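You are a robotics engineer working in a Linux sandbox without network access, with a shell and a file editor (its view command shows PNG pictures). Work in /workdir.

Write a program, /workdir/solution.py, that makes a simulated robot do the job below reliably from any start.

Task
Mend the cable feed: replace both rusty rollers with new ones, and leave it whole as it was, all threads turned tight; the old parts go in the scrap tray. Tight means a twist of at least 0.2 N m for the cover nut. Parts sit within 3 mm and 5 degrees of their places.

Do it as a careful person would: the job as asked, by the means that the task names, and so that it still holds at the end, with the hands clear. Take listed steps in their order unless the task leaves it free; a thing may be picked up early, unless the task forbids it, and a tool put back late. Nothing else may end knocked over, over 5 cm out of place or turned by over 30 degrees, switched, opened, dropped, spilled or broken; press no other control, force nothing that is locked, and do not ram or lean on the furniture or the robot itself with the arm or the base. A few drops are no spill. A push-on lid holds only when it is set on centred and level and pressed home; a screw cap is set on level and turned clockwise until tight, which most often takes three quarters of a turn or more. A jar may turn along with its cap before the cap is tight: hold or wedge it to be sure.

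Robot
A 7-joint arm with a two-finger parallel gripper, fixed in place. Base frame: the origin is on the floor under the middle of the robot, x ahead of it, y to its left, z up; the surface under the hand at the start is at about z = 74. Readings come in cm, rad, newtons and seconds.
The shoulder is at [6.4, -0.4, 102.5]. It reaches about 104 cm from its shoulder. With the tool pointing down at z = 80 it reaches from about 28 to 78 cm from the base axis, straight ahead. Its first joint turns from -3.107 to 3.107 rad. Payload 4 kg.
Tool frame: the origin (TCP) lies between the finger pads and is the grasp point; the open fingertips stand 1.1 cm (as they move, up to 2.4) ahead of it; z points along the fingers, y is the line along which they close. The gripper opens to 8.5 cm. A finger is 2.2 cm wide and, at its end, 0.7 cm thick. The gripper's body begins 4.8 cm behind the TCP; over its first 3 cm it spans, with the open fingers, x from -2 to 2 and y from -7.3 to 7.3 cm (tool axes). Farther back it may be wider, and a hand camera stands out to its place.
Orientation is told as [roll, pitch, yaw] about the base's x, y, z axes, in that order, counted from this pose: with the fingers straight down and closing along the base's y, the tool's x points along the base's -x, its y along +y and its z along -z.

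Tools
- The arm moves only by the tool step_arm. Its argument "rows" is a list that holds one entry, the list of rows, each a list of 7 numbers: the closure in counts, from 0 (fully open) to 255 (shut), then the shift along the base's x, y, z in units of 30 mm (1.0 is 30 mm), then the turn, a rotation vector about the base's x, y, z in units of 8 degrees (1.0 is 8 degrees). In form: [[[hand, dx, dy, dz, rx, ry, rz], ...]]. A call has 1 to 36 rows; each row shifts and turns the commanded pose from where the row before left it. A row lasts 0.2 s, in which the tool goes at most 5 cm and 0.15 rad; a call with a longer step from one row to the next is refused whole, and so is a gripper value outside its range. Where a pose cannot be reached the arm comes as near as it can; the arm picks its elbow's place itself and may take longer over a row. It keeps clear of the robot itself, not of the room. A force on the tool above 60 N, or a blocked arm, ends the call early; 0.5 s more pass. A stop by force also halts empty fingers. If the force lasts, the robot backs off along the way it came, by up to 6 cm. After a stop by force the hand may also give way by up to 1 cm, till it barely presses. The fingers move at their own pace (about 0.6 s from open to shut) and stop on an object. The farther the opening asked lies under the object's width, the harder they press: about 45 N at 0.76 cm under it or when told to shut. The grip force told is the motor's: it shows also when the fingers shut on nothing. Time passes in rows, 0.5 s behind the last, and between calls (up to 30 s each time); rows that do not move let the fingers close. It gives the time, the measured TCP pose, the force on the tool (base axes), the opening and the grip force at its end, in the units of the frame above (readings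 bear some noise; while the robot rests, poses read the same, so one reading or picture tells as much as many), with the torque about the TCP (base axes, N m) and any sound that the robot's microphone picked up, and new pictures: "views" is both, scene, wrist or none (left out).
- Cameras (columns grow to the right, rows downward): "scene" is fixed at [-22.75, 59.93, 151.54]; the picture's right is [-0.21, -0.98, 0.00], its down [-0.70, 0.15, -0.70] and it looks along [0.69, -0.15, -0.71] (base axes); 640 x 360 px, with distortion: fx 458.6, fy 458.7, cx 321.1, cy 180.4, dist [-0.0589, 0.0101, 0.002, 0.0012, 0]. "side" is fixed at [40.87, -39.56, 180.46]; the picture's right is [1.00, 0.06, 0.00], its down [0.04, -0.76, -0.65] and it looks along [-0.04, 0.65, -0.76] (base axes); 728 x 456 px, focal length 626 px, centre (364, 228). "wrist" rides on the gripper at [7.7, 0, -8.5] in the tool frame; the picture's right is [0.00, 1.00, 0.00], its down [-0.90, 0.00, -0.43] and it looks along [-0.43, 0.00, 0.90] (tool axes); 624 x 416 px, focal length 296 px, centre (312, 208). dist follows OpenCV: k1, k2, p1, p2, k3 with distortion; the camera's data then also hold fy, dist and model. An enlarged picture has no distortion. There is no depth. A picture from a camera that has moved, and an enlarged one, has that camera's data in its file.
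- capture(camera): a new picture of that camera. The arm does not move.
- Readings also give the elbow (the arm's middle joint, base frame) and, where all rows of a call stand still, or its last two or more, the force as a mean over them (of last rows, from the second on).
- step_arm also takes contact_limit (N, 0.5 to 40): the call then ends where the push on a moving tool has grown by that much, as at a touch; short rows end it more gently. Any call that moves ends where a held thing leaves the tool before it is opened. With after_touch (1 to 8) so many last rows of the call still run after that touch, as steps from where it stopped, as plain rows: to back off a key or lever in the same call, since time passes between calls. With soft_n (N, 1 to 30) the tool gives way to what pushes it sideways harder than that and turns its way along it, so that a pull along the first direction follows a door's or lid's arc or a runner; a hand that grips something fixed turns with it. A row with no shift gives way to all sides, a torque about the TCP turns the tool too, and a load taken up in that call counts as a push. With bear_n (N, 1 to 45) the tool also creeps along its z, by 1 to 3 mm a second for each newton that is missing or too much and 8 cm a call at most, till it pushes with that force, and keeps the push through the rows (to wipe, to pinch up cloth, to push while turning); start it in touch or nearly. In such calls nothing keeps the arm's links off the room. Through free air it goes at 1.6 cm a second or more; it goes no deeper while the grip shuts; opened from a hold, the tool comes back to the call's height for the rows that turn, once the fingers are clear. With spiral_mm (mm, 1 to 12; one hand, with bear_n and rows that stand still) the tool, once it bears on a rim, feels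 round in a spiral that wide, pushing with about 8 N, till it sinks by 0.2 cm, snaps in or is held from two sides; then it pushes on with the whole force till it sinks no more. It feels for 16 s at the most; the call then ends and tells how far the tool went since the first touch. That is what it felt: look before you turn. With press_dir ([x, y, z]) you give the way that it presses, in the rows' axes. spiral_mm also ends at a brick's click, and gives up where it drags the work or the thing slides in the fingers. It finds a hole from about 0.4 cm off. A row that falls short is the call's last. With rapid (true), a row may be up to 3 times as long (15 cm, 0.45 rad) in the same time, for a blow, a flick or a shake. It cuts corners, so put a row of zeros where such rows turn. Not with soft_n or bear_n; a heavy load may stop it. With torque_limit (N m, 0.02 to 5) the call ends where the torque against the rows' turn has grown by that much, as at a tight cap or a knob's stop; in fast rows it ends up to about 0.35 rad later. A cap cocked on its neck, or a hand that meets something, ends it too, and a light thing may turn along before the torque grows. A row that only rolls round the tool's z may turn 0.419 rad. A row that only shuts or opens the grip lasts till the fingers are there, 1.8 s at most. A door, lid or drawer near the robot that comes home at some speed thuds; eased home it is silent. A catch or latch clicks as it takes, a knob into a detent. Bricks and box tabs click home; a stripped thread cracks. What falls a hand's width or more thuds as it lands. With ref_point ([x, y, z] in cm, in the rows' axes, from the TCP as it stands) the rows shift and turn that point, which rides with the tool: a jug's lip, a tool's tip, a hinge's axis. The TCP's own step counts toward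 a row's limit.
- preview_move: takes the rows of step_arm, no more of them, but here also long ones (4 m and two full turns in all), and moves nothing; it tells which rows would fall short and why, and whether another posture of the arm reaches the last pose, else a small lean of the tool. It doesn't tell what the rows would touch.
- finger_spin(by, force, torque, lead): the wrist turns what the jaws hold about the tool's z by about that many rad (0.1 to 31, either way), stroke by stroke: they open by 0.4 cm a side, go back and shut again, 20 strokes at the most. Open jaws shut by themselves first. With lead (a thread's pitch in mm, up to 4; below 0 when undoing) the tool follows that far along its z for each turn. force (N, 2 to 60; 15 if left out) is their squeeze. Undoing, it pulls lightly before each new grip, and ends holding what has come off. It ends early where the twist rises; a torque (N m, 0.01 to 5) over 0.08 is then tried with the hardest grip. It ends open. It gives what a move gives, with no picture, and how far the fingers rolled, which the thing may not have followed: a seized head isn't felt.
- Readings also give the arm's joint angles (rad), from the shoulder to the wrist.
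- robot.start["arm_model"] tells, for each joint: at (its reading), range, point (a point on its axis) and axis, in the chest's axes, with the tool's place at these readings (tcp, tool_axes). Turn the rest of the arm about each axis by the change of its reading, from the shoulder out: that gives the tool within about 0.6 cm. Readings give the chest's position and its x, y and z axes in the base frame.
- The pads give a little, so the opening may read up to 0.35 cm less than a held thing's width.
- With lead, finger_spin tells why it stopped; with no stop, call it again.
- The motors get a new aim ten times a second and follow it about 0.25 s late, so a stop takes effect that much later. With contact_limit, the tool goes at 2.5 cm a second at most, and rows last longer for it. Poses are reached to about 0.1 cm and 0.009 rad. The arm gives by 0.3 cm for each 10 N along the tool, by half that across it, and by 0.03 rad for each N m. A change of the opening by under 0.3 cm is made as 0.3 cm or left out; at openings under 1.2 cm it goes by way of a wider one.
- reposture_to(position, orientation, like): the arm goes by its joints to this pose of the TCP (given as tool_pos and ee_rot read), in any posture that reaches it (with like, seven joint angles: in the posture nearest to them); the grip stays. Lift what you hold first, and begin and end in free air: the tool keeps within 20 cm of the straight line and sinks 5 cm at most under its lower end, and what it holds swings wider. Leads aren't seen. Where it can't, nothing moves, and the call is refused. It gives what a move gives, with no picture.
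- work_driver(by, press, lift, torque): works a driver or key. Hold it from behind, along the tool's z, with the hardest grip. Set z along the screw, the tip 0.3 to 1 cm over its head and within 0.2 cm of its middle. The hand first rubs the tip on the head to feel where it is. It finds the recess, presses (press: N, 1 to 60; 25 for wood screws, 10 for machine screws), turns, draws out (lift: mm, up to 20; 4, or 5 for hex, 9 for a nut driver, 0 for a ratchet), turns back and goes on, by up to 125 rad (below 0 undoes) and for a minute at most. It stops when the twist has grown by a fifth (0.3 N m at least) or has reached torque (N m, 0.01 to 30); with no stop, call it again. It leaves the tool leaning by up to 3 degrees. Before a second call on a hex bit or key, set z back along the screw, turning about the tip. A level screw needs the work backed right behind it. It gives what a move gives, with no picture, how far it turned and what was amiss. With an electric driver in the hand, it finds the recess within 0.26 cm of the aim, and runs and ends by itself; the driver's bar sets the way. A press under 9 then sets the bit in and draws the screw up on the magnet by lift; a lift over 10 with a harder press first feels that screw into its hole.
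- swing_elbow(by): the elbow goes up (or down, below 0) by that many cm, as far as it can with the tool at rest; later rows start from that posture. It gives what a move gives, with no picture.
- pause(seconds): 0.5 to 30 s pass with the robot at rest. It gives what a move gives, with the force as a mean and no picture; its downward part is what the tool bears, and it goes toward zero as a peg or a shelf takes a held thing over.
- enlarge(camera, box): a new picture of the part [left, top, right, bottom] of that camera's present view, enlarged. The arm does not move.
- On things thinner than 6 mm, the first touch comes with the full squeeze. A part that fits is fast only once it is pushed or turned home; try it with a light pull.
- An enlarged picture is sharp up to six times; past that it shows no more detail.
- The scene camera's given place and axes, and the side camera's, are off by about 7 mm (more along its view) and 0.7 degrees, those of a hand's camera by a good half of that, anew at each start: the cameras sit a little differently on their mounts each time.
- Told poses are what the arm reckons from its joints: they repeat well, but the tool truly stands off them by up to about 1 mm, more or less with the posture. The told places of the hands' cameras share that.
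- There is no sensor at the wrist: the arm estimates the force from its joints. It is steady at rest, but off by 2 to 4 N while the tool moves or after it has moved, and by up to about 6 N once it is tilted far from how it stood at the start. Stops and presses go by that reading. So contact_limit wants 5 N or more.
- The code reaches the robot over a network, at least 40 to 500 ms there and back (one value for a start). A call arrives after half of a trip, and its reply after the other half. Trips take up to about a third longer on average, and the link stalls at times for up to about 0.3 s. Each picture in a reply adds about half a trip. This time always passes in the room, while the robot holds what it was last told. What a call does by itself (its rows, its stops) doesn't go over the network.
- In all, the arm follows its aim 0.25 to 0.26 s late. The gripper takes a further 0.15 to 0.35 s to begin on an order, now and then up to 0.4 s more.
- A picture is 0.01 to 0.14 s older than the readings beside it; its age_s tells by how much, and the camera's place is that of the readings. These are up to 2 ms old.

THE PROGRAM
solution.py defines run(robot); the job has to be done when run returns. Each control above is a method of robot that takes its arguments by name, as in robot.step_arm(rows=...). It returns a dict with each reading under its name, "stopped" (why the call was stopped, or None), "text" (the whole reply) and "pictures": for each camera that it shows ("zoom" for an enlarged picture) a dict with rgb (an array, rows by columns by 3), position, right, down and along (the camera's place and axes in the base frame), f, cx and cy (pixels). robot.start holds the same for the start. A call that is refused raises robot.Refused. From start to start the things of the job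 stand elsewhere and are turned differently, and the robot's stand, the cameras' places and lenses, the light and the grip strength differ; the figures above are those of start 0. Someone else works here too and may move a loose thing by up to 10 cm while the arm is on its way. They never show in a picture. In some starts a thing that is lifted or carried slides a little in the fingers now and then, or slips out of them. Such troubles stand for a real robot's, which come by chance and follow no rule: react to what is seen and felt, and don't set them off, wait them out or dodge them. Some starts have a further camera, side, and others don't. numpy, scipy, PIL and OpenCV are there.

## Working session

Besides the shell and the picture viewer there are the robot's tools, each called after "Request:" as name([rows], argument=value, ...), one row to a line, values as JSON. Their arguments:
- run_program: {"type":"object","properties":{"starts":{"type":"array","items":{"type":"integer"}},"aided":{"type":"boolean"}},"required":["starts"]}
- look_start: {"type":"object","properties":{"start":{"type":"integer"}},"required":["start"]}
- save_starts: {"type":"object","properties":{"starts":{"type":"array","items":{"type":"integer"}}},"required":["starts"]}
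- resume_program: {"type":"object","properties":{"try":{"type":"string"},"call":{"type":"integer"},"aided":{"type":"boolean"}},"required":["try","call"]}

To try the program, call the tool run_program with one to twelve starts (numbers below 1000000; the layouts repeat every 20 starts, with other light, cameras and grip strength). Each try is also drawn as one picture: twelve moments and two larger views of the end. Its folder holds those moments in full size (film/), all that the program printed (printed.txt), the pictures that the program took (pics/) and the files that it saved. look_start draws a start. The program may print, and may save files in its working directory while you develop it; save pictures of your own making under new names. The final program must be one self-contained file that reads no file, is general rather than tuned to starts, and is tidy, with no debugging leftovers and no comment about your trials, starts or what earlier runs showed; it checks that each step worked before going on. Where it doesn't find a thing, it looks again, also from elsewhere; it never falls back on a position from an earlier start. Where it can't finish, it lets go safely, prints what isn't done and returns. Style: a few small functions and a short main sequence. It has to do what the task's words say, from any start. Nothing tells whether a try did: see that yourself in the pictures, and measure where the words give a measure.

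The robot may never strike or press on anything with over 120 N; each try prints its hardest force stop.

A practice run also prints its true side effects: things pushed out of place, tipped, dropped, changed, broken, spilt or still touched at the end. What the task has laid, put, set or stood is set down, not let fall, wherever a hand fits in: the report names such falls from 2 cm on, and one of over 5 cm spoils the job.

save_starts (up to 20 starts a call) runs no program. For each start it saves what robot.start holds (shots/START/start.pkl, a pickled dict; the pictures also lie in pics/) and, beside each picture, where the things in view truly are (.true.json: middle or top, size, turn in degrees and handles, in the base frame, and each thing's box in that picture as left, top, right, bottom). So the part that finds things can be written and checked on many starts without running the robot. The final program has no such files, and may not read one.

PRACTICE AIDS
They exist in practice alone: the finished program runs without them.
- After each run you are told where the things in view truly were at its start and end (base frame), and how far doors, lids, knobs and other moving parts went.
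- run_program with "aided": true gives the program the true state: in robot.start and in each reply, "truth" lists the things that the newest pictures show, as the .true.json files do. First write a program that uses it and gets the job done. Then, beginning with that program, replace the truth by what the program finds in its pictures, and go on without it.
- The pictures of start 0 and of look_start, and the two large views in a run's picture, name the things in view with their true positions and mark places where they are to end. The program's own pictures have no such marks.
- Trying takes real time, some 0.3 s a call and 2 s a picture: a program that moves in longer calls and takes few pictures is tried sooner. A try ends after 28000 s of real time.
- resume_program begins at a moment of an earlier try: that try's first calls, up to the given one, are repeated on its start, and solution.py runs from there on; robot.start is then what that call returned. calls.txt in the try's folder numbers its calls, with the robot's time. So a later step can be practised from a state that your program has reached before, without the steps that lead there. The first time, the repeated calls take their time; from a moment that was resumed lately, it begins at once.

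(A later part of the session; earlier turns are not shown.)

```bash
cd /workdir/runs && grep -n -E "PRINT|TRUTH" 015_start9/log.txt | tail -n +9 | cut -c1-170; grep -n -B32 -A3 "PRINT take off the cover" 015_start9/log.txt | cut -c1-230
```

```text
10:   0.0 #0 TRUTH scrap tray [57.1, 19.1, 75.4] yaw -28.0 tilt 0 
85: 101.7 #44 TRUTH cover nut [38.4, 38.7, 81.3] yaw -4.0 tilt 0 inhand
105: 150.1 #63 TRUTH cover nut [38.4, 38.7, 81.7] yaw 36.0 tilt 0 inhand
107: 151.6 #64 TRUTH cover nut [38.5, 38.7, 83.3] yaw 35.0 tilt 0 inhand
111: 152.4 #65 TRUTH cover nut [38.4, 38.7, 85.1] yaw 35.0 tilt 0 inhand
113: 156.6 #66 TRUTH cover nut [29.3, 43.0, 85.0] yaw -92.0 tilt 0 inhand
117: 158.7 #69 TRUTH cover nut [29.2, 43.0, 76.6] yaw -92.0 tilt 1 inhand
119: 159.5 #70 TRUTH cover nut [29.3, 42.9, 75.6] yaw -92.0 tilt 1 inhand
121: 161.5 #71 TRUTH cover nut [29.4, 43.0, 74.8] yaw -92.0 tilt 1 inhand
157: 220.7 #100 TRUTH cover nut [45.8, 31.3, 81.3] yaw -4.0 tilt 0 inhand
176: 267.4 #118 TRUTH cover nut [45.8, 31.3, 81.7] yaw 36.0 tilt 0 inhand
178: 269.0 #119 TRUTH cover nut [45.8, 31.3, 83.3] yaw 36.0 tilt 0 inhand
182: 269.9 #120 TRUTH cover nut [45.8, 31.3, 85.0] yaw 36.0 tilt 0 inhand
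184: 274.2 #121 TRUTH cover nut [38.9, 24.2, 85.1] yaw -106.0 tilt 0 inhand
188: 276.4 #124 TRUTH cover nut [38.9, 24.2, 76.6] yaw -106.0 tilt 1 inhand
190: 277.2 #125 TRUTH cover nut [38.9, 24.2, 75.7] yaw -106.0 tilt 1 inhand
192: 279.2 #126 TRUTH cover nut [39.0, 24.2, 74.8] yaw -106.0 tilt 1 inhand
208: 294.7 #138 TRUTH feed cover [42.1, 34.9, 82.3] yaw -45.0 tilt 0 
211: 295.6 #139 TRUTH feed cover [42.1, 34.9, 83.5] yaw -45.0 tilt 1 
213: 297.3 #140 TRUTH feed cover [21.6, 39.3, 83.4] yaw -45.0 tilt 1 
217: 300.5 #143 TRUTH feed cover [19.6, 39.5, 75.9] yaw -96.0 tilt 10 
219: 301.3 #144 TRUTH feed cover [19.8, 39.6, 75.5] yaw -96.0 tilt 0 
222: 302.3 #145 PRINT take off the cover: something is in the way of the cover
225: 303.7 #146 TRUTH feed cover [20.5, 39.3, 83.5] yaw -96.0 tilt 12 
227: 305.7 #147 TRUTH feed cover [19.9, 49.6, 83.5] yaw -46.0 tilt 12 
231: 309.0 #150 TRUTH feed cover [17.4, 49.4, 76.2] yaw -97.0 tilt 9 
233: 309.8 #151 TRUTH feed cover [17.4, 49.6, 75.6] yaw -96.0 tilt 1 
236: 311.0 #152 PRINT While letting go: something is in the way of the cover
239: 312.4 #153 TRUTH feed cover [18.8, 49.5, 83.6] yaw -97.0 tilt 21 
241: 314.6 #154 TRUTH feed cover [9.9, 51.3, 83.5] yaw -44.0 tilt 21 
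245: 318.4 #157 TRUTH feed cover [9.5, 50.7, 76.3] yaw 30.0 tilt 18 
247: 319.1 #158 TRUTH feed cover [9.9, 50.5, 75.5] yaw 30.0 tilt 0 
250: 320.4 #159 PRINT While letting go: something is in the way of the cover
253: 321.6 #160 TRUTH feed cover [10.0, 50.4, 83.7] yaw 30.0 tilt 1 
255: 324.3 #161 TRUTH feed cover [12.2, 58.5, 83.5] yaw -44.0 tilt 1 
259: 326.9 #164 TRUTH feed cover [9.7, 57.5, 75.5] yaw -54.0 tilt 0 
260: 326.9 #164 PRINT While letting go: the cover slipped out of the fingers
280: 343.7 #176 TRUTH rusty roller [42.6, 32.9, 81.0] yaw -45.0 tilt 0 inhand
282: 344.7 #177 TRUTH rusty roller [42.6, 32.9, 85.1] yaw -45.0 tilt 0 inhand
284: 348.8 #178 TRUTH rusty roller [53.5, 21.2, 92.2] yaw -176.0 tilt 0 inhand
289: 351.2 #180 TRUTH rusty roller [59.4, 17.9, 85.1] yaw -177.0 tilt 0 inhand
293: 353.2 #183 TRUTH rusty roller [59.4, 17.9, 77.2] yaw -177.0 tilt 1 inhand
295: 354.0 #184 TRUTH rusty roller [59.2, 17.8, 76.2] yaw -177.0 tilt 0 inhand
297: 355.8 #185 TRUTH rusty roller [59.3, 17.8, 75.2] yaw -177.0 tilt 0 inhand
314: 371.4 #196 TRUTH rusty roller [39.9, 35.6, 81.0] yaw -45.0 tilt 1 inhand
316: 372.4 #197 TRUTH rusty roller [40.0, 35.6, 85.2] yaw -45.0 tilt 0 inhand
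319: 374.9 #199 TRUTH rusty roller [53.7, 20.9, 92.1] yaw -58.0 tilt 1 inhand
323: 376.1 #200 TRUTH rusty roller [55.0, 20.4, 85.2] yaw -59.0 tilt 0 inhand
327: 378.3 #203 TRUTH rusty roller [54.9, 20.2, 77.1] yaw -59.0 tilt 0 inhand
329: 379.1 #204 TRUTH rusty roller [55.0, 20.3, 76.3] yaw -59.0 tilt 0 inhand
331: 380.9 #205 TRUTH rusty roller [55.0, 20.3, 75.2] yaw -59.0 tilt 0 inhand
359: 405.3 #222 TRUTH feed roller [31.5, 50.1, 77.6] yaw -24.0 tilt 0 inhand
361: 406.2 #223 TRUTH feed roller [31.5, 50.0, 85.2] yaw -24.0 tilt 0 inhand
363: 408.1 #224 TRUTH feed roller [42.6, 33.0, 85.2] yaw 17.0 tilt 0 inhand
367: 410.0 #227 TRUTH feed roller [42.6, 33.0, 81.8] yaw 17.0 tilt 0 inhand
369: 410.7 #228 TRUTH feed roller [42.6, 32.9, 80.6] yaw 17.0 tilt 0 inhand
371: 413.9 #229 TRUTH feed roller [42.6, 32.9, 78.3] yaw 17.0 tilt 0 inhand
395: 431.9 #243 TRUTH feed roller [33.2, 34.1, 77.5] yaw -81.0 tilt 0 inhand
397: 433.0 #244 TRUTH feed roller [33.2, 34.1, 85.2] yaw -81.0 tilt 0 inhand
399: 435.2 #245 TRUTH feed roller [39.9, 35.6, 85.1] yaw -137.0 tilt 1 inhand
403: 437.1 #248 TRUTH feed roller [40.1, 35.5, 81.8] yaw -137.0 tilt 0 inhand
405: 437.9 #249 TRUTH feed roller [40.0, 35.5, 80.7] yaw -137.0 tilt 0 inhand
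407: 441.1 #250 TRUTH feed roller [40.0, 35.6, 78.3] yaw -137.0 tilt 0 inhand
435: 471.2 #268 TRUTH feed cover [9.7, 57.5, 78.6] yaw -54.0 tilt 0 inhand
437: 472.3 #269 TRUTH feed cover [9.7, 57.4, 85.0] yaw -54.0 tilt 0 inhand
439: 474.9 #270 TRUTH feed cover [42.2, 35.2, 85.0] yaw -44.0 tilt 1 inhand
443: 476.8 #273 TRUTH feed cover [42.2, 35.0, 84.7] yaw -44.0 tilt 1 inhand
474: 503.3 #294 TRUTH cover nut [38.4, 38.7, 83.9] yaw -98.0 tilt 0 inhand
556: 685.0 #359 TRUTH cover nut [45.8, 31.3, 84.0] yaw -109.0 tilt 1 inhand
558: 685.8 #360 TRUTH cover nut [45.7, 31.3, 82.9] yaw -109.0 tilt 1 inhand
621: 931.5 #412 PRINT The feed is mended.
190- 277.2 #125 TRUTH cover nut [38.9, 24.2, 75.7] yaw -106.0 tilt 1 inhand
191- 279.2 #126    . step_a 6 {'contact_limit': 7} [38.96, 24.18, 76.59] [  -0.2    0.8 -143.7] F [-2.3, 1.8, 2.2] Mz -0.12 w 2.47 48.9 TOUCH
192- 279.2 #126 TRUTH cover nut [39.0, 24.2, 74.8] yaw -106.0 tilt 1 inhand
193- 279.2 #126 lower [38.91 24.22 75.39] -143.64 0.40 ([ 0.   -0.01 -1.14],R[ 0.  -0.7  0. ]) -> 76.53
194- 280.4 #127    . step_a 1  [38.97, 24.18, 76.59] [  -0.2    0.9 -143.7] F [-2.2, 1.8, 1.7] Mz -0.12 w 3.53 0.0
195- 281.7 #128    . step_a 3  [38.91, 24.24, 86.91] [   0.4   -0.1 -143.7] F [-0.9, 0.6, 0.8] Mz 0.04 w 3.53 0.1
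196- 282.5 #129    . step_a 1  [39.02, 24.09, 86.91] [  -0.3   -0.2 -143.7] F [-0.7, -0.7, 1.0] Mz 0.08 w 3.53 0.1
197- 283.2 #130    . step_a 1 {'views': 'wrist'} [39.01, 24.09, 86.91] [  -0.3   -0.2 -143.7] F [-0.8, -0.6, 0.9] Mz 0.09 w 3.53 0.0
198- 284.5 #131    . step_a 3  [45.79, 31.35, 86.77] [  -0.1   -0.2 -135.2] F [-0.7, 0.0, 1.4] Mz -0.1 w 3.53 0.0
199- 285.3 #132    . step_a 1 {'views': 'wrist'} [45.71, 31.4, 86.83] [   0.1    0.  -135.2] F [-1.5, 0.5, 1.4] Mz -0.14 w 3.53 0.1
200- 285.3 #132 spot nut [45.77 31.33 81.87] 0.60 -> ()
201- 285.3 #132 achieve take off a nut -> True
202- 286.3 #133    . step_a 2  [42.14, 35.0, 86.88] [   0.3    0.  -135.3] F [-1.5, -1.1, 0.6] Mz 0.04 w 3.53 0.1
203- 287.5 #134    . step_a 1  [42.13, 35.01, 86.91] [   0.2    0.  -135.2] F [-1.8, -0.6, 0.2] Mz 0.08 w 4.39 0.1
204- 288.3 #135    . step_a 1  [42.06, 35.05, 84.96] [  -0.1   -0.2 -135.3] F [-2.2, -0.4, 2.0] Mz 0.07 w 4.39 0.1
205- 290.7 #136    . step_a 9 {'contact_limit': 7} [42.17, 34.98, 82.69] [  -0.1    0.4 -135.2] F [-0.3, -0.3, 2.4] Mz 0.1 w 4.39 0.1
206- 292.5 #137    . step_a 1  [42.18, 34.99, 82.71] [  -0.1    0.4 -135.2] F [-0.3, -0.2, 2.6] Mz 0.1 w 3.0 47.7
207- 294.7 #138    . step_a 8 {'contact_limit': 12} [42.16, 34.97, 85.79] [  -0.1    0.4 -135.3] F [-0.3, 0.2, -1.3] Mz -0.18 w 3.0 47.9
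208- 294.7 #138 TRUTH feed cover [42.1, 34.9, 82.3] yaw -45.0 tilt 0 
209- 294.7 #138 parking cover [42.16 34.97 85.79] -> [21.71 39.42 76.89]
210- 295.6 #139    . step_a 1  [42.17, 34.98, 86.94] [  -0.2   -0.3 -135.2] F [-0.2, 0.4, -0.8] Mz -0.09 w 3.0 47.6
211- 295.6 #139 TRUTH feed cover [42.1, 34.9, 83.5] yaw -45.0 tilt 1 
212- 297.3 #140    . step_a 6  [21.67, 39.34, 86.87] [   0.2    0.  -135.3] F [-0.1, -0.6, -0.3] Mz -0.07 w 3.0 47.1
213- 297.3 #140 TRUTH feed cover [21.6, 39.3, 83.4] yaw -45.0 tilt 1 
214- 298.1 #141    . step_a 1  [21.71, 39.36, 86.85] [   0.1   -0.1 -135.3] F [-0.3, -0.8, -0.2] Mz -0.06 w 3.0 47.8
215- 298.1 #142 hold -> ([-1.44 -0.17 -0.07],R[ 9.2  7.4 50.6])
216- 300.5 #143    . step_a 7  [20.28, 39.45, 79.33] [ -0.4 -11.6 174.6] F [-0.7, -0.3, -0.2] Mz -0.04 w 3.0 48.1
217- 300.5 #143 TRUTH feed cover [19.6, 39.5, 75.9] yaw -96.0 tilt 10 
218- 301.3 #144    . step_a 1  [20.24, 39.55, 78.85] [ -0.4 -11.7 174.9] F [-1.1, 1.0, 13.0] Mz -0.06 w 3.0 47.7
219- 301.3 #144 TRUTH feed cover [19.8, 39.6, 75.5] yaw -96.0 tilt 0 
220- 302.3 #145    . step_a 6 {'contact_limit': 7} [20.23, 39.44, 78.84] [ -0.2 -11.7 174.8] F [-0.8, 1.3, 2.3] Mz -0.02 w 3.0 47.9 TOUCH
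221- 302.3 #145 lower [21.71 39.42 76.89] -135.27 0.40 ([-1.44 -0.17 -0.07],R[ 9.2  7.4 50.6]) -> 77.25
222: 302.3 #145 PRINT take off the cover: something is in the way of the cover
223- 302.3 #145 parking cover [20.23 39.44 78.84] -> [19.71 49.42 76.89]
224- 303.7 #146    . step_a 3  [20.28, 39.38, 86.87] [  0.2  -0.1 174.5] F [-1.2, 0.8, -1.6] Mz -0.09 w 3.0 48.4
225- 303.7 #146 TRUTH feed cover [20.5, 39.3, 83.5] yaw -96.0 tilt 12 
```

```bash
cd /workdir/runs && grep -n -E "PRINT|TRUTH" 015_start13/log.txt | tail -n +9 | cut -c1-170; grep -n -B18 -A22 "PRINT take off a nut" 015_start13/log.txt | cut -c1-230
```

```text
13:   8.2 #2 TRUTH feed roller [57.7, 36.5, 78.2] yaw -45.0 tilt 0 
83: 104.6 #42 TRUTH cover nut [52.5, 38.7, 81.3] yaw -5.0 tilt 0 inhand
103: 154.7 #61 TRUTH cover nut [52.5, 38.7, 83.3] yaw 35.0 tilt 0 inhand
107: 155.5 #62 TRUTH cover nut [52.5, 38.7, 84.8] yaw 35.0 tilt 0 inhand
109: 160.0 #63 TRUTH cover nut [45.5, 31.9, 84.8] yaw -106.0 tilt 0 inhand
113: 162.2 #66 TRUTH cover nut [45.5, 31.8, 76.7] yaw -106.0 tilt 1 inhand
115: 162.9 #67 TRUTH cover nut [45.4, 31.8, 75.8] yaw -106.0 tilt 1 inhand
117: 165.0 #68 TRUTH cover nut [45.5, 31.8, 74.8] yaw -106.0 tilt 1 inhand
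152: 224.4 #96 TRUTH cover nut [59.9, 31.3, 81.3] yaw -5.0 tilt 0 inhand
172: 275.8 #115 TRUTH cover nut [59.9, 31.3, 83.3] yaw 36.0 tilt 0 inhand
176: 276.6 #116 TRUTH cover nut [59.8, 31.3, 84.9] yaw 36.0 tilt 1 inhand
178: 281.1 #117 TRUTH cover nut [55.4, 27.5, 75.0] yaw -104.0 tilt 22 
179: 281.1 #117 PRINT take off a nut: the nut slipped out of the fingers
181: 282.5 #118 TRUTH cover nut [54.9, 27.9, 74.7] yaw -105.0 tilt 0 
193: 294.1 #127 TRUTH feed cover [56.2, 35.0, 84.0] yaw -45.0 tilt 0 inhand
196: 295.0 #128 TRUTH feed cover [56.2, 35.0, 85.1] yaw -45.0 tilt 1 inhand
198: 296.5 #129 TRUTH feed cover [52.2, 22.6, 85.0] yaw -45.0 tilt 0 inhand
202: 298.5 #132 TRUTH feed cover [52.3, 22.6, 77.5] yaw -45.0 tilt 1 inhand
204: 299.4 #133 TRUTH feed cover [52.2, 22.6, 76.4] yaw -45.0 tilt 1 inhand
206: 301.5 #134 TRUTH feed cover [52.2, 22.6, 75.5] yaw -45.0 tilt 0 inhand
230: 319.9 #149 TRUTH rusty roller [56.7, 32.9, 80.9] yaw -44.0 tilt 0 inhand
232: 320.9 #150 TRUTH rusty roller [56.7, 33.0, 85.2] yaw -44.0 tilt 0 inhand
234: 326.0 #151 TRUTH rusty roller [66.3, 21.8, 92.1] yaw 150.0 tilt 0 inhand
239: 328.2 #153 TRUTH rusty roller [69.3, 16.1, 85.2] yaw 150.0 tilt 0 inhand
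243: 330.5 #156 TRUTH rusty roller [69.4, 16.0, 77.2] yaw 150.0 tilt 0 inhand
245: 331.2 #157 TRUTH rusty roller [69.4, 16.0, 76.3] yaw 150.0 tilt 0 inhand
247: 333.0 #158 TRUTH rusty roller [69.5, 16.0, 75.2] yaw 150.0 tilt 0 inhand
264: 348.4 #169 TRUTH rusty roller [54.1, 35.5, 81.0] yaw -46.0 tilt 0 inhand
266: 349.4 #170 TRUTH rusty roller [54.1, 35.5, 85.2] yaw -46.0 tilt 0 inhand
272: 353.3 #173 TRUTH rusty roller [67.0, 20.5, 85.3] yaw -93.0 tilt 0 inhand
276: 355.4 #176 TRUTH rusty roller [67.1, 20.4, 77.2] yaw -93.0 tilt 0 inhand
278: 356.2 #177 TRUTH rusty roller [66.9, 20.4, 76.2] yaw -93.0 tilt 0 inhand
280: 357.9 #178 TRUTH rusty roller [67.0, 20.4, 75.2] yaw -93.0 tilt 0 inhand
305: 380.8 #192 TRUTH feed roller [36.4, 44.0, 77.6] yaw 152.0 tilt 0 inhand
307: 381.9 #193 TRUTH feed roller [36.4, 43.9, 85.2] yaw 152.0 tilt 0 inhand
309: 384.0 #194 TRUTH feed roller [56.8, 32.8, 85.2] yaw -160.0 tilt 0 inhand
313: 385.9 #197 TRUTH feed roller [56.7, 33.0, 81.7] yaw -159.0 tilt 0 inhand
315: 386.7 #198 TRUTH feed roller [56.7, 32.9, 80.8] yaw -159.0 tilt 0 inhand
317: 389.6 #199 TRUTH feed roller [56.7, 32.9, 78.3] yaw -159.0 tilt 0 inhand
344: 410.9 #216 TRUTH feed roller [50.4, 46.8, 77.5] yaw -160.0 tilt 0 inhand
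346: 412.0 #217 TRUTH feed roller [54.1, 46.5, 74.8] yaw -161.0 tilt 0 
347: 412.0 #217 PRINT fit a new roller: the new roller slipped out of the fingers
376: 446.2 #237 TRUTH feed roller [54.0, 46.5, 77.6] yaw -161.0 tilt 0 inhand
378: 447.1 #238 TRUTH feed roller [54.1, 46.5, 85.2] yaw -161.0 tilt 0 inhand
380: 448.8 #239 TRUTH feed roller [49.6, 41.9, 85.3] yaw -161.0 tilt 0 inhand
382: 451.8 #240 TRUTH feed roller [54.0, 35.5, 85.1] yaw 141.0 tilt 0 inhand
386: 453.7 #243 TRUTH feed roller [54.1, 35.5, 81.7] yaw 141.0 tilt 0 inhand
388: 454.5 #244 TRUTH feed roller [54.1, 35.5, 80.8] yaw 141.0 tilt 0 inhand
390: 457.7 #245 TRUTH feed roller [54.2, 35.5, 78.3] yaw 136.0 tilt 0 inhand
412: 476.1 #259 TRUTH feed cover [52.4, 22.6, 78.7] yaw -45.0 tilt 0 inhand
444: 501.6 #281 TRUTH cover nut [45.5, 31.7, 85.1] yaw -107.0 tilt 0 inhand
449: 504.7 #285 TRUTH cover nut [52.6, 38.6, 84.0] yaw -101.0 tilt 0 inhand
451: 505.5 #286 TRUTH cover nut [52.5, 38.7, 82.9] yaw -101.0 tilt 0 inhand
525: 657.0 #342 PRINT put on a nut: the fingers met something over the nut
549: 673.9 #357 PRINT put on a nut: the fingers met something over the nut
573: 692.4 #372 PRINT put on a nut: the fingers met something over the nut
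597: 711.1 #387 PRINT put on a nut: the fingers met something over the nut
621: 728.4 #402 PRINT put on a nut: the fingers met something over the nut
630: 734.9 #408 PRINT Not done: put on a nut, tighten a nut
161- 245.7 #105    . step_a 1  [59.94, 31.26, 83.26] [ 0.1 -0.2 69.3] F [-0.1, -2.1, 0.7] Mz -0.02 w 2.47 43.7
162- 250.6 #106    . step_a 13  [59.9, 31.3, 83.33] [  0.2  -0.2 -10.9] F [-0.8, -0.9, -0.9] Mz -0.09 w 2.47 43.7
163- 251.8 #107    . step_a 1  [59.9, 31.31, 83.34] [  0.2  -0.2 -10.9] F [-0.6, -1.0, -1.0] Mz -0.09 w 3.34 0.0
164- 256.5 #108    . step_a 13  [59.93, 31.29, 83.31] [ 0.  -0.1 70.3] F [-0.9, -0.7, 0.8] Mz 0.0 w 3.34 0.1
165- 257.7 #109    . step_a 1  [59.93, 31.29, 83.28] [ 0.1 -0.2 70.3] F [-0.2, -0.7, 0.7] Mz -0.03 w 2.43 44.1
166- 262.5 #110    . step_a 13  [59.92, 31.3, 83.34] [ 0.3 -0.2 -9.9] F [-2.4, -1.3, -0.5] Mz -0.1 w 2.43 43.8
167- 263.6 #111    . step_a 1  [59.92, 31.3, 83.35] [ 0.3 -0.3 -9.9] F [-1.7, -1.2, -0.7] Mz -0.12 w 3.31 0.1
168- 268.4 #112    . step_a 13  [59.92, 31.27, 83.34] [ 0.1 -0.1 70.1] F [-0.8, -0.2, 0.1] Mz -0.09 w 3.31 0.1
169- 269.6 #113    . step_a 1  [59.95, 31.28, 83.39] [ 0.1 -0.1 70.1] F [-0.4, 0.2, 0.3] Mz -0.1 w 2.47 44.3
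170- 274.3 #114    . step_a 13  [59.94, 31.28, 83.5] [ 0.3 -0.1 -9.8] F [-1.0, -1.2, -0.4] Mz -0.02 w 2.47 43.8
171- 275.8 #115    . step_a 5 {'contact_limit': 12} [59.94, 31.23, 85.22] [ 0.3 -0.2 -9.8] F [-1.2, 0.2, -1.1] Mz -0.12 w 2.47 43.7
172- 275.8 #115 TRUTH cover nut [59.9, 31.3, 83.3] yaw 36.0 tilt 0 inhand
173- 275.8 #115 parking nut [59.94 31.23 85.22] -> [53.05 24.16 75.37]
174- 275.8 #115 clear_yaw [53.05 24.16 75.37] -> -152.82
175- 276.6 #116    . step_a 1  [59.91, 31.3, 86.82] [-0.3  0.4 -9.8] F [-1.4, -0.7, -0.5] Mz -0.02 w 2.47 43.6
176- 276.6 #116 TRUTH cover nut [59.8, 31.3, 84.9] yaw 36.0 tilt 1 inhand
177- 281.1 #117    . step_a 20  [53.02, 24.14, 86.85] [   0.1   -0.3 -152.8] F [-0.8, -0.1, -0.3] Mz -0.01 w 0.0 33.5 heard: thud stopped in row 20: the held thing left the tool; the commanded pose is now the measured one
178- 281.1 #117 TRUTH cover nut [55.4, 27.5, 75.0] yaw -104.0 tilt 22 
179: 281.1 #117 PRINT take off a nut: the nut slipped out of the fingers
180- 282.5 #118    . step_a 1  [53.02, 24.14, 86.85] [   0.1   -0.3 -152.7] F [-0.1, 0.3, -0.1] Mz 0.01 w 3.38 0.1
181- 282.5 #118 TRUTH cover nut [54.9, 27.9, 74.7] yaw -105.0 tilt 0 
182- 283.3 #119    . step_a 1  [53.02, 24.14, 86.85] [   0.1   -0.3 -152.7] F [-0.1, 0.3, -0.1] Mz 0.0 w 3.38 0.1
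183- 284.4 #120    . step_a 3  [59.9, 31.33, 86.89] [  -0.2    0.1 -134.8] F [-1.1, -0.9, 0.8] Mz 0.03 w 3.38 0.1
184- 285.2 #121    . step_a 1 {'views': 'wrist'} [59.91, 31.24, 86.9] [  -0.1    0.3 -135. ] F [-0.7, -1.6, 0.6] Mz 0.02 w 3.38 0.1
185- 285.2 #121 spot nut [59.92 31.28 81.85] 0.60 -> ()
186- 285.2 #121 achieve take off a nut -> True
187- 286.2 #122    . step_a 2  [56.27, 34.91, 86.89] [   0.3   -0.1 -135.2] F [-0.9, -0.2, -0.9] Mz -0.05 w 3.38 0.2
188- 287.2 #123    . step_a 1  [56.25, 34.97, 86.88] [   0.2   -0.1 -135.1] F [-0.5, -1.1, -0.5] Mz -0.1 w 4.41 0.0
189- 288.0 #124    . step_a 1  [56.3, 35.01, 84.95] [  -0.5    0.  -135.1] F [-1.5, 0.2, -0.5] Mz 0.0 w 4.41 0.0
190- 290.3 #125    . step_a 9 {'contact_limit': 7} [56.19, 34.94, 82.71] [  -0.1    0.  -134.7] F [-1.4, -0.6, 1.1] Mz -0.07 w 4.41 0.0
191- 292.0 #126    . step_a 1  [56.2, 34.93, 82.72] [   0.2    0.2 -134.7] F [-0.7, -0.6, 1.9] Mz -0.09 w 3.0 43.5
192- 294.1 #127    . step_a 8 {'contact_limit': 12} [56.18, 34.97, 85.81] [   0.2    0.2 -134.7] F [-1.2, -1.2, -1.7] Mz -0.02 w 3.0 44.1
193- 294.1 #127 TRUTH feed cover [56.2, 35.0, 84.0] yaw -45.0 tilt 0 inhand
194- 294.1 #127 parking cover [56.18 34.97 85.81] -> [52.25 22.56 76.87]
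195- 295.0 #128    . step_a 1  [56.22, 34.98, 86.87] [   0.1   -0.3 -134.8] F [-0.6, -0.6, -1.6] Mz -0.08 w 3.0 43.6
196- 295.0 #128 TRUTH feed cover [56.2, 35.0, 85.1] yaw -45.0 tilt 1 inhand
197- 296.5 #129    . step_a 4  [52.18, 22.53, 86.84] [   0.1   -0.1 -134.8] F [-0.6, -0.2, -1.1] Mz -0.02 w 3.0 43.9
198- 296.5 #129 TRUTH feed cover [52.2, 22.6, 85.0] yaw -45.0 tilt 0 inhand
199- 297.2 #130    . step_a 1  [52.2, 22.58, 86.84] [   0.1    0.  -134.7] F [-0.6, -0.1, -0.8] Mz -0.03 w 3.0 43.6
200- 297.2 #131 hold -> ([-0.05  0.02 -0.38],R[-0.  -1.2 -0.2])
201- 298.5 #132    . step_a 2  [52.27, 22.48, 79.26] [  -0.3    1.2 -135. ] F [-2.0, 0.2, -0.7] Mz -0.05 w 3.0 43.4
```

```bash
cd /workdir/runs && sed -n 495,530p 015_start13/log.txt | cut -c1-230; echo; sed -n 222,262p 015_start9/log.txt | grep -v TRUTH | cut -c1-230; cat ../dev/zs.py
```

```text
 594.7 #324    . step_a 1  [52.53, 38.67, 82.88] [-0.1  0.1 -0.2] F [-1.7, -0.2, -0.4] Mz 0.0 w 2.47 43.8
 599.4 #325    . step_a 13 {'torque_limit': 0.45} [52.58, 38.58, 82.84] [-0.2  0.  79.7] F [-0.7, -0.7, 0.4] Mz -0.09 w 2.47 44.3
 600.6 #326    . step_a 1  [52.58, 38.58, 82.84] [-0.2  0.  79.8] F [-0.7, -0.8, 0.4] Mz -0.07 w 3.34 0.1
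 603.0 #327    . step_a 7  [52.55, 38.64, 82.77] [   0.1    0.2 -140.4] F [-0.6, -1.0, -0.1] Mz -0.04 w 3.34 0.1
 604.3 #328    . step_a 1  [52.54, 38.63, 82.76] [   0.1    0.2 -140.4] F [-0.5, -1.1, -0.1] Mz -0.04 w 2.47 43.7
 641.6 #329    . finger  {'by': 12, 'force': 30, 'lead': 1.0, 'torque': 0.45} [52.57, 38.64, 82.76] [  -0.1    0.1 -145.6] F [-0.2, -0.9, -0.5] Mz -0.02 w 3.72 0.1 fingers rolled: 3.997 strokes: 5 stopped: the twist at the wrist r
 642.5 #330    . step_a 2  [52.53, 38.61, 86.88] [  -0.1    0.2 -145.6] F [-0.1, -0.6, -1.8] Mz -0.08 w 3.72 0.1
 643.3 #331    . step_a 1  [52.56, 38.61, 86.86] [  -0.1    0.1 -145.6] F [0.0, -0.6, -1.3] Mz -0.09 w 3.72 0.1
 644.0 #332    . step_a 1 {'views': 'wrist'} [52.56, 38.6, 86.86] [  -0.1    0.1 -145.6] F [0.0, -0.6, -1.4] Mz -0.09 w 3.72 0.0
 644.0 #332 spot nut [52.57 38.64 81.55] 0.80 -> ([52.51 38.64 81.55])
 644.0 #332 standing_pose nut [52.51 38.64 81.55] 0 -> ([52.56 38.61 81.55],0.00)
 644.0 #332 nut_top -1 -> [52.57 38.64 81.6 ]
 644.0 #332 achieve tighten a nut -> True
 645.5 #333    . step_a 1  [52.65, 38.69, 86.85] [  -0.1    0.1 -145.6] F [0.0, -0.4, -1.4] Mz -0.14 w 4.1 0.1
 647.1 #334    . step_a 5  [54.78, 33.52, 101.87] [  -0.1   -0.2 -134.9] F [-0.5, 0.7, -1.8] Mz -0.11 w 4.1 0.1
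 647.9 #335    . step_a 1 {'views': 'wrist'} [54.79, 33.51, 101.86] [   0.    -0.2 -134.9] F [-0.9, 0.3, -0.8] Mz -0.1 w 4.1 0.0
 647.9 #335 spot nut [56.25 34.96 75.37] 45 -> ([50.95 38.86 75.37],[54.85 27.96 75.37])
 647.9 #335 clear_yaw [54.85 27.96 75.37] -> -150.22
 650.1 #336    . step_a 4  [54.86, 27.87, 86.83] [   0.2   -0.1 -150.7] F [-0.3, -0.5, -0.7] Mz -0.17 w 4.1 0.1
 650.9 #337    . step_a 1 {'views': 'wrist'} [54.83, 27.92, 86.89] [   0.2   -0.1 -150.6] F [-0.2, -0.1, -0.8] Mz -0.17 w 4.1 0.0
 650.9 #337 spot nut [54.85 27.96 75.37] 12 -> ([54.85 27.86 75.37])
 650.9 #337 clear_yaw [54.85 27.86 75.37] -> -150.30
 650.9 #337 standing_pose nut [54.85 27.86 75.37] -150.30 -> ([54.85 27.88 75.37],-150.30)
 651.8 #338    . step_a 1  [54.83, 27.94, 86.89] [  -0.3    0.2 -150.1] F [-0.6, -0.3, -0.8] Mz -0.1 w 4.1 0.0
 652.8 #339    . step_a 2  [54.88, 27.89, 81.03] [   0.    -0.3 -150.1] F [-0.6, 0.2, 1.1] Mz -0.03 w 4.1 0.1
 653.6 #340    . step_a 1 {'views': 'wrist'} [54.85, 27.86, 81.03] [  -0.1   -0.3 -150.1] F [-0.7, 0.2, 0.1] Mz -0.04 w 4.1 0.0
 653.6 #340 spot nut [54.85 27.88 75.37] 1.50 -> ([54.85 27.88 75.37])
 653.6 #340 standing_pose nut [54.85 27.88 75.37] -150.30 -> ([54.88 27.87 75.37],-150.30)
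 654.4 #341    . step_a 1  [54.93, 27.87, 78.67] [   0.2    0.1 -150.6] F [-0.7, -0.6, 0.6] Mz -0.13 w 4.1 0.0
 657.0 #342    . step_a 9 {'contact_limit': 7} [54.87, 27.85, 76.98] [   0.1    0.1 -150.1] F [-2.4, -0.1, 1.9] Mz 0.0 w 4.1 0.0 TOUCH
 657.0 #342 PRINT put on a nut: the fingers met something over the nut
 657.8 #343    . step_a 1  [54.89, 27.87, 76.98] [   0.2    0.1 -150.1] F [-2.2, 0.2, 1.5] Mz 0.0 w 4.1 0.1
 659.0 #344    . step_a 3  [54.87, 27.86, 86.9] [   0.     0.1 -150.1] F [-1.1, 0.0, -0.9] Mz -0.14 w 4.1 0.1
 659.7 #345    . step_a 1  [54.9, 27.88, 86.86] [   0.    0. -150.] F [-1.3, -0.2, 0.1] Mz -0.12 w 4.1 0.1
 660.7 #346    . step_a 2  [59.9, 31.23, 86.86] [  -0.4   -0.4 -134.9] F [-1.5, -1.1, 0.9] Mz -0.1 w 4.1 0.2
 661.4 #347    . step_a 1 {'views': 'wrist'} [59.89, 31.24, 86.84] [  -0.3   -0.3 -135.1] F [-1.3, -0.9, 0.7] Mz -0.12 w 4.1 0.0

 302.3 #145 PRINT take off the cover: something is in the way of the cover
 302.3 #145 parking cover [20.23 39.44 78.84] -> [19.71 49.42 76.89]
 303.7 #146    . step_a 3  [20.28, 39.38, 86.87] [  0.2  -0.1 174.5] F [-1.2, 0.8, -1.6] Mz -0.09 w 3.0 48.4
 305.7 #147    . step_a 7  [19.7, 49.49, 86.88] [   0.1   -0.1 -135.2] F [-2.4, -1.1, -1.3] Mz -0.05 w 3.0 48.0
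 306.4 #148    . step_a 1  [19.74, 49.47, 86.92] [   0.     0.  -135.4] F [-1.6, -1.6, -0.5] Mz -0.02 w 3.0 47.6
 306.4 #149 hold -> ([-1.43 -0.06  0.02],R[14.5 15.2 53.9])
 309.0 #150    . step_a 8  [18.4, 49.53, 79.4] [  3.3 -20.4 172.4] F [-0.7, 0.2, 0.3] Mz 0.05 w 3.0 48.1
 309.8 #151    . step_a 1  [18.25, 49.63, 78.76] [  2.6 -21.  173. ] F [-1.9, -2.0, 8.4] Mz 0.05 w 3.0 47.8
 311.0 #152    . step_a 6 {'contact_limit': 7} [18.3, 49.64, 78.72] [  2.9 -20.9 172.6] F [-0.1, -1.1, 0.8] Mz -0.08 w 3.0 48.2 TOUCH
 311.0 #152 lower [19.71 49.42 76.89] -135.27 0.40 ([-1.43 -0.06  0.02],R[14.5 15.2 53.9]) -> 77.38
 311.0 #152 PRINT While letting go: something is in the way of the cover
 311.0 #152 parking cover [18.3  49.64 78.72] -> [ 9.71 51.02 76.89]
 312.4 #153    . step_a 3  [18.4, 49.52, 86.91] [  0.3   0.1 172.2] F [-0.6, 1.3, 0.4] Mz 0.06 w 3.0 47.6
 314.6 #154    . step_a 8  [9.66, 51.08, 86.81] [   0.4   -0.1 -135.3] F [-1.6, -0.7, 0.0] Mz -0.11 w 3.0 47.6
 315.4 #155    . step_a 1  [9.64, 51.11, 86.83] [   0.3   -0.2 -135.4] F [-1.7, -0.3, 0.5] Mz -0.13 w 3.0 47.7
 315.4 #156 hold -> ([-0.57  0.1  -0.4 ],R[ -0.    1.4 -74.2])
 318.4 #157    . step_a 10  [9.79, 50.52, 79.58] [ -1.6   0.1 -60.7] F [-3.4, -1.2, 2.5] Mz 0.04 w 3.0 47.7
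 319.1 #158    . step_a 1  [9.91, 50.61, 78.76] [ -1.1  -0.3 -60.9] F [-0.7, -2.4, 14.1] Mz 0.22 w 3.0 47.9
 320.4 #159    . step_a 6 {'contact_limit': 7} [10.0, 50.5, 78.75] [ -1.   -0.3 -61.3] F [-0.5, 0.0, 0.5] Mz 0.05 w 3.0 47.9 TOUCH
 320.4 #159 lower [ 9.71 51.02 76.89] -135.27 0.40 ([-0.57  0.1  -0.4 ],R[ -0.    1.4 -74.2]) -> 77.30
 320.4 #159 PRINT While letting go: something is in the way of the cover
 320.4 #159 parking cover [10.   50.5  78.75] -> [12.11 58.62 76.89]
 321.6 #160    . step_a 3  [9.96, 50.41, 86.95] [ -0.3  -0.3 -61.3] F [-0.4, -0.9, -1.0] Mz -0.1 w 3.0 48.1
 324.3 #161    . step_a 10  [12.18, 58.57, 86.81] [   0.2   -0.2 -135.3] F [-0.7, -1.3, 0.4] Mz -0.07 w 3.0 48.3
 325.1 #162    . step_a 1  [12.18, 58.55, 86.81] [   0.2   -0.2 -135.2] F [-0.7, -1.4, 0.4] Mz -0.07 w 3.0 48.4
 325.1 #163 hold -> ([-1.04 -0.15 -0.42],R[ 4.9  2.9 54.7])
 326.9 #164    . step_a 8  [11.58, 58.64, 82.91] [  -0.1   -3.1 -164.2] F [-1.2, 0.7, 2.3] Mz 0.03 w 0.0 36.5 stopped in row 5: the held thing left the tool; the commanded pose is now the measured one
 326.9 #164 PRINT While letting go: the cover slipped out of the fingers
 327.7 #165    . step_a 1  [11.6, 58.63, 86.85] [  -0.1    0.2 -164.3] F [-0.1, -1.3, 0.8] Mz -0.15 w 0.0 36.6
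 330.2 #166    . step_a 10  [42.13, 34.95, 86.94] [  -0.1   -0.2 -135.1] F [-1.8, -0.6, 0.6] Mz -0.24 w 0.0 36.5
import sys; from rp import *
# zs.py cols run:i,j,k run:...   (montage of logged pictures)
ims=[]; cols=int(sys.argv[1]); W=1872//cols if cols>3 else 624
for a in sys.argv[2:]:
    run,idx=a.split(':'); f=Fake(run)
    z=[i for i in pics(f) if f.log[i][0]=='enlarge']
    for i in idx.split(','):
        i=z[int(i[1:])] if i[0]=='z' else int(i)
        p=dec(f.log[i][2])['pictures']; im=cv2.resize(list(p.values())[0]['rgb'][:,:,::-1],(W,W*2//3),interpolation=cv2.INTER_AREA); cv2.putText(im,f'{run[-7:]} #{i}',(4,16),0,0.5,(0,255,255),1); ims.append(im)
while len(ims)%cols: ims.append(np.zeros_like(ims[0]))
cv2.imwrite('/workdir/tmp/m.png',np.vstack([np.hstack(ims[i:i+cols]) for i in range(0,len(ims),cols)]))
```

```bash
cd /workdir/runs && grep -B14 -A3 "PRINT put on" 015_start11/log.txt | cut -c1-230; echo; grep -B16 -A12 "PRINT take off" 015_start15/log.txt | cut -c1-230; echo;  grep -B20 -A14 "PRINT put on" 015_start16/log.txt | cut -c1-230; echo; head -20 015_start21/log.txt | cut -c1-230
```

```text
 499.3 #260 standing_pose nut [48.53 28.5  75.45] -146.17 -> ([48.51 28.45 75.45],-146.17)
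 501.0 #261    . step_a 3  [48.52, 28.47, 86.99] [   0.4   -0.1 -145.9] F [1.2, 1.7, -1.4] Mz 0.01 w 4.08 0.1
 502.2 #262    . step_a 2  [48.52, 28.4, 81.06] [  -0.1    0.  -146.2] F [0.4, 1.4, 0.8] Mz 0.02 w 4.08 0.0
 503.1 #263    . step_a 1 {'views': 'wrist'} [48.49, 28.39, 81.08] [  -0.1    0.  -146.1] F [0.8, 1.5, 0.1] Mz 0.09 w 4.08 0.0
 503.1 #263 spot nut [48.51 28.45 75.45] 1.50 -> ([48.45 28.45 75.45])
 503.1 #263 standing_pose nut [48.45 28.45 75.45] -146.17 -> ([48.48 28.44 75.45],-146.17)
 504.3 #264    . step_a 1  [48.45, 28.48, 78.84] [  -0.1   -0.1 -146.1] F [0.1, 0.5, -0.6] Mz 0.15 w 4.08 0.1
 506.8 #265    . step_a 9 {'contact_limit': 7} [48.47, 28.42, 76.54] [   0.3    0.2 -146.7] F [0.2, 0.4, 0.8] Mz 0.23 w 4.08 0.1
 508.3 #266    . step_a 1  [48.48, 28.43, 76.57] [   0.3    0.3 -146.7] F [0.0, 0.4, 1.0] Mz 0.22 w 2.44 39.0
 510.0 #267    . step_a 5 {'contact_limit': 12} [48.54, 28.41, 78.31] [   0.3    0.3 -146.7] F [-0.3, 1.0, -0.8] Mz -0.02 w 2.44 39.0
 511.5 #268    . step_a 3  [48.5, 28.42, 86.93] [  -0.1   -0.1 -146.6] F [0.2, 1.2, 0.2] Mz -0.07 w 2.44 39.2
 514.0 #269    . step_a 5  [34.94, 42.13, 87.01] [   0.     0.1 -134.8] F [-1.2, 1.9, 0.4] Mz 0.05 w 2.44 38.8
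 515.7 #270    . step_a 1  [34.84, 42.14, 86.93] [   0.     0.1 -134.8] F [-1.6, 1.8, 0.5] Mz 0.05 w 2.44 38.2
 515.7 #271 hold -> ([ 0.08 -0.02 -1.15],R[  0.  -12.6  -0. ])
 515.7 #271 PRINT put on a nut: the nut sits askew in the fingers
 515.7 #271 parking nut [34.84 42.14 86.93] -> [27.73 48.5  75.45]
 515.7 #271 clear_yaw [27.73 48.5  75.45] -> -114.13
 517.8 #272    . step_a 3  [27.72, 48.53, 86.91] [   0.1    0.1 -113.9] F [-1.9, 2.0, -0.6] Mz -0.03 w 2.44 39.1

 166.0 #71    . step_a 3  [28.24, 41.97, 86.98] [   0.1   -0.1 -108. ] F [-0.9, -0.6, 0.1] Mz 0.07 w 3.48 0.0
 166.9 #72    . step_a 1  [28.14, 41.86, 86.84] [   0.1   -0.2 -108.1] F [-0.9, -2.1, 0.2] Mz 0.04 w 3.48 0.0
 167.7 #73    . step_a 1 {'views': 'wrist'} [28.15, 41.87, 86.86] [   0.1   -0.2 -108. ] F [-0.8, -2.2, 0.3] Mz 0.06 w 3.48 0.1
 169.3 #74    . step_a 4  [34.9, 35.08, 86.9] [  -0.5    0.1 -135.2] F [-0.2, -0.2, 0.8] Mz 0.02 w 3.48 0.0
 170.2 #75    . step_a 1 {'views': 'wrist'} [34.88, 35.11, 86.91] [  -0.4    0.1 -135. ] F [-0.6, 0.1, 1.2] Mz 0.02 w 3.48 0.0
 170.2 #75 spot nut [34.87 35.15 81.9 ] 0.60 -> ()
 170.2 #75 achieve take off a nut -> True
 174.9 #76    . step_a 20  [42.2, 27.78, 86.94] [ 0.1  0.  77.5] F [-1.4, 0.8, 3.2] Mz 0.06 w 3.48 0.1
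 175.8 #77    . step_a 1  [42.3, 27.79, 86.94] [ 0.1  0.  77.5] F [0.0, -0.1, 1.8] Mz 0.08 w 3.48 0.1
 176.7 #78    . step_a 1 {'views': 'wrist'} [42.3, 27.79, 86.95] [ 0.1  0.  77.5] F [0.1, -0.1, 1.7] Mz 0.09 w 3.48 0.0
 176.7 #78 spot nut [42.22 27.78 81.6 ] 0.80 -> ([42.22 27.84 81.6 ])
 176.7 #78 standing_pose nut [42.22 27.84 81.6 ] 0 -> ([42.22 27.83 81.6 ],0.00)
 176.7 #78 nut_top 1 -> [42.22 27.78 81.7 ]
 177.7 #79    . step_a 1  [42.3, 27.79, 86.95] [ 0.1  0.  77.5] F [0.1, -0.1, 1.8] Mz 0.08 w 3.48 0.0
 178.6 #80    . step_a 1  [42.14, 27.75, 84.93] [-0.2  0.1 77.5] F [1.9, -0.2, -1.0] Mz 0.08 w 3.48 0.0
 180.9 #81    . step_a 9 {'contact_limit': 7} [42.24, 27.77, 83.48] [-0.3  0.  77.4] F [-0.3, -0.1, 1.4] Mz 0.1 w 3.48 0.1 TOUCH
 180.9 #81 PRINT take off a nut: the fingers met something over the nut
 181.8 #82    . step_a 1  [42.25, 27.77, 83.48] [-0.3  0.  77.5] F [-0.4, -0.2, 1.3] Mz 0.1 w 3.48 0.0
 182.8 #83    . step_a 1  [42.19, 27.75, 86.94] [ 0.3 -0.1 77.5] F [0.2, -1.4, -1.3] Mz 0.05 w 3.48 0.0
 183.6 #84    . step_a 1  [42.33, 27.77, 86.83] [-0.1 -0.2 77.5] F [-0.5, -0.8, 1.0] Mz 0.08 w 3.48 0.0
 188.4 #85    . step_a 20  [42.18, 27.88, 86.98] [   0.2    0.  -135.2] F [1.0, -0.1, 1.6] Mz -0.06 w 3.48 0.1
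 189.3 #86    . step_a 1 {'views': 'wrist'} [42.19, 27.89, 87.02] [   0.3    0.1 -135.3] F [1.2, -0.4, 1.6] Mz -0.04 w 3.48 0.0
 189.3 #86 spot nut [42.22 27.78 81.9 ] 0.60 -> ([42.28 27.9  81.9 ])
 194.0 #87    . step_a 20  [42.24, 27.73, 86.95] [-0.2 -0.1 77.6] F [0.8, -1.6, 1.3] Mz 0.0 w 3.48 0.1
 194.9 #88    . step_a 1  [42.22, 27.71, 86.94] [-0.2 -0.1 77.8] F [1.9, -1.8, 1.8] Mz 0.0 w 3.48 0.0
 195.7 #89    . step_a 1 {'views': 'wrist'} [42.22, 27.71, 86.94] [-0.2 -0.1 77.8] F [1.7, -1.8, 1.9] Mz -0.01 w 3.48 0.1
 195.7 #89 spot nut [42.22 27.78 81.6 ] 0.80 -> ([42.22 27.78 81.6 ])
 195.7 #89 standing_pose nut [42.22 27.78 81.6 ] 0 -> ([42.23 27.82 81.6 ],0.00)
 195.7 #89 nut_top 1 -> [42.22 27.78 81.68]

 472.6 #249    . step_a 1 {'views': 'wrist'} [52.75, 38.54, 86.88] [   0.1   -0.5 -135.3] F [0.6, 0.8, -0.1] Mz 0.0 w 3.88 0.0
 472.6 #249 spot cover [52.7  38.53 82.3 ] 0.25 -> ([52.7  38.59 82.3 ])
 472.6 #249 achieve fit the cover -> True
 474.0 #250    . step_a 1  [52.75, 38.54, 86.88] [   0.1   -0.5 -135.3] F [0.5, 0.8, -0.1] Mz 0.0 w 4.2 0.1
 474.0 #250 clear_yaw [62.3  28.13 75.4 ] -> -173.45
 475.9 #251    . step_a 6  [62.32, 28.16, 86.91] [  -0.2   -0.2 -173.4] F [-0.4, 1.3, -0.5] Mz 0.09 w 4.2 0.0
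 476.6 #252    . step_a 1 {'views': 'wrist'} [62.3, 28.16, 86.93] [   0.    -0.1 -173.2] F [-0.4, 1.1, -0.4] Mz 0.11 w 4.2 0.0
 476.6 #252 spot nut [62.3  28.13 75.4 ] 12 -> ([62.4  28.23 75.4 ])
 476.6 #252 clear_yaw [62.4  28.23 75.4 ] -> -163.41
 476.6 #252 standing_pose nut [62.4  28.23 75.4 ] -163.41 -> ([62.38 28.17 75.4 ],-163.41)
 477.9 #253    . step_a 2  [62.4, 28.18, 86.92] [   0.     0.4 -163.7] F [-0.2, 0.2, 1.0] Mz -0.03 w 4.2 0.0
 478.9 #254    . step_a 2  [62.33, 28.19, 81.03] [   0.    -0.1 -163.3] F [2.0, -0.5, 0.3] Mz 0.01 w 4.2 0.1
 479.7 #255    . step_a 1 {'views': 'wrist'} [62.29, 28.16, 81.02] [   0.    -0.1 -163.3] F [1.7, -0.8, 0.0] Mz 0.02 w 4.2 0.1
 479.7 #255 spot nut [62.38 28.17 75.4 ] 1.50 -> ([62.32 28.17 75.4 ])
 479.7 #255 standing_pose nut [62.32 28.17 75.4 ] -163.41 -> ([62.36 28.16 75.4 ],-163.41)
 480.7 #256    . step_a 1  [62.47, 28.17, 78.83] [   0.    -0.1 -163.3] F [0.8, 0.6, -0.4] Mz -0.02 w 4.2 0.0
 480.7 #256 TRUTH cover nut [67.5, 28.2, 74.7] yaw -132.0 tilt 0 
 483.3 #257    . step_a 10 {'contact_limit': 7} [62.32, 28.14, 76.45] [   0.    -0.2 -163.3] F [0.6, 1.5, 0.3] Mz 0.03 w 4.2 0.0
 483.3 #257 TRUTH cover nut [72.4, 28.2, 74.7] yaw -132.0 tilt 0 
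 485.0 #258    . step_a 1  [62.3, 28.12, 76.44] [  -0.1    0.1 -163.7] F [1.6, 1.1, -0.4] Mz 0.01 w 0.0 38.9
 485.0 #258 PRINT put on a nut: the fingers did not close on the nut
 486.4 #259    . step_a 1  [62.3, 28.12, 76.44] [  -0.1    0.1 -163.7] F [1.7, 1.1, -0.4] Mz 0.0 w 3.4 0.1
 487.8 #260    . step_a 3  [62.33, 28.18, 86.94] [  -0.1    0.2 -163.7] F [0.3, 1.5, -0.8] Mz -0.05 w 3.4 0.0
 488.6 #261    . step_a 1  [62.26, 28.03, 86.91] [  -0.1    0.1 -163.7] F [-0.3, 1.5, -0.6] Mz -0.04 w 3.4 0.0
 490.2 #262    . step_a 5  [49.0, 42.28, 86.85] [   0.6   -0.1 -135. ] F [-0.3, 1.9, -0.8] Mz 0.11 w 3.4 0.0
 491.0 #263    . step_a 1 {'views': 'wrist'} [49.03, 42.27, 86.83] [   0.4   -0.1 -135.1] F [-0.5, 1.9, -0.5] Mz 0.09 w 3.4 0.0
 491.0 #263 spot nut [49.03 42.21 81.88] 0.60 -> ()
 492.3 #264    . step_a 1  [49.03, 42.27, 86.83] [   0.4   -0.1 -135.1] F [-0.3, 1.7, -0.6] Mz 0.1 w 4.08 0.1
 492.3 #264 clear_yaw [42.3  48.93 75.4 ] -> -116.57
 493.6 #265    . step_a 3  [42.34, 48.88, 86.95] [  -0.1   -0.3 -116.4] F [0.4, 0.7, 0.0] Mz 0.05 w 4.08 0.1
 494.3 #266    . step_a 1 {'views': 'wrist'} [42.31, 48.87, 86.93] [  -0.3   -0.3 -116.5] F [0.0, 0.7, 0.0] Mz 0.02 w 4.08 0.0
 494.3 #266 spot nut [42.3  48.93 75.4 ] 12 -> ([42.2  48.93 75.4 ])
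 494.3 #266 clear_yaw [42.2  48.93 75.4 ] -> -116.50
 494.3 #266 standing_pose nut [42.2  48.93 75.4 ] -116.50 -> ([42.27 48.91 75.4 ],-116.50)
 495.4 #267    . step_a 1  [42.25, 48.94, 86.96] [   0.1    0.1 -116.5] F [0.1, 0.7, -0.9] Mz 0.01 w 4.08 0.0

   0.0 #0    . start   [46.0, -1.27, 107.2] [ 0.1 -0.1 -0.1] F [0.0, 0.0, 0.0] Mz 0.0 w 8.53 0.1
   0.0 #0 TRUTH feed roller [57.4, 33.2, 74.8] yaw -162.0 tilt 0 
   0.0 #0 TRUTH feed roller [24.8, 48.4, 74.8] yaw 0.0 tilt 0 
   0.0 #0 TRUTH feed cover [45.6, 38.5, 80.9] yaw -45.0 tilt 0 
   0.0 #0 TRUTH cover nut [41.9, 42.2, 80.9] yaw -45.0 tilt 0 
   0.0 #0 TRUTH cover nut [49.3, 34.9, 80.9] yaw -45.0 tilt 0 
   0.0 #0 TRUTH rusty roller [43.5, 39.1, 78.2] yaw -45.0 tilt 0 
   0.0 #0 TRUTH rusty roller [46.2, 36.5, 78.2] yaw -45.0 tilt 0 
   0.0 #0 TRUTH scrap tray [60.1, 17.8, 75.4] yaw -32.0 tilt 0 
   0.0 #0 red_bearing -> 34.06
   0.0 #0 REFUSED reposture_to it found no way there; nothing moved
   0.0 #0 PRINT find the feed: it found no way there; nothing moved
   0.0 #0 red_bearing -> 34.06
   7.7 #2    . repost   [51.57, 30.76, 109.02] [   0.     0.  -145.9] F [-0.6, -2.6, -0.2] Mz -0.06 w 8.53 0.0
   8.5 #3    . step_a 1 {'views': 'wrist'} [51.56, 30.77, 109.0] [   0.     0.  -145.8] F [-0.3, -2.6, -0.2] Mz -0.04 w 8.53 0.0
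   8.5 #3 TRUTH feed roller [47.1, 40.1, 78.2] yaw -45.0 tilt 0 
   8.5 #3 spot nut [51.57 30.8  81.68] 40 -> ([49.37 34.5  81.68],[42.17 41.7  81.68])
   8.5 #3 spot cover [45.77 38.1  82.4 ] 1 -> ([45.77 38.1  82.4 ])
   8.5 #3 glimpse_feed -> [[49.37 34.5  81.68] [42.17 41.7  81.68]]
  10.5 #4    . step_a 4  [45.75, 38.16, 98.74] [   0.1   -0.1 -135.1] F [-0.4, 0.8, -0.7] Mz -0.03 w 8.53 0.1
```

```bash
cd /workdir/dev && python3 zs.py 3 015_start9:142,149,156,163 015_start13:335,337,340 015_start15:78 015_start11:271
```

```text
(no output)
```

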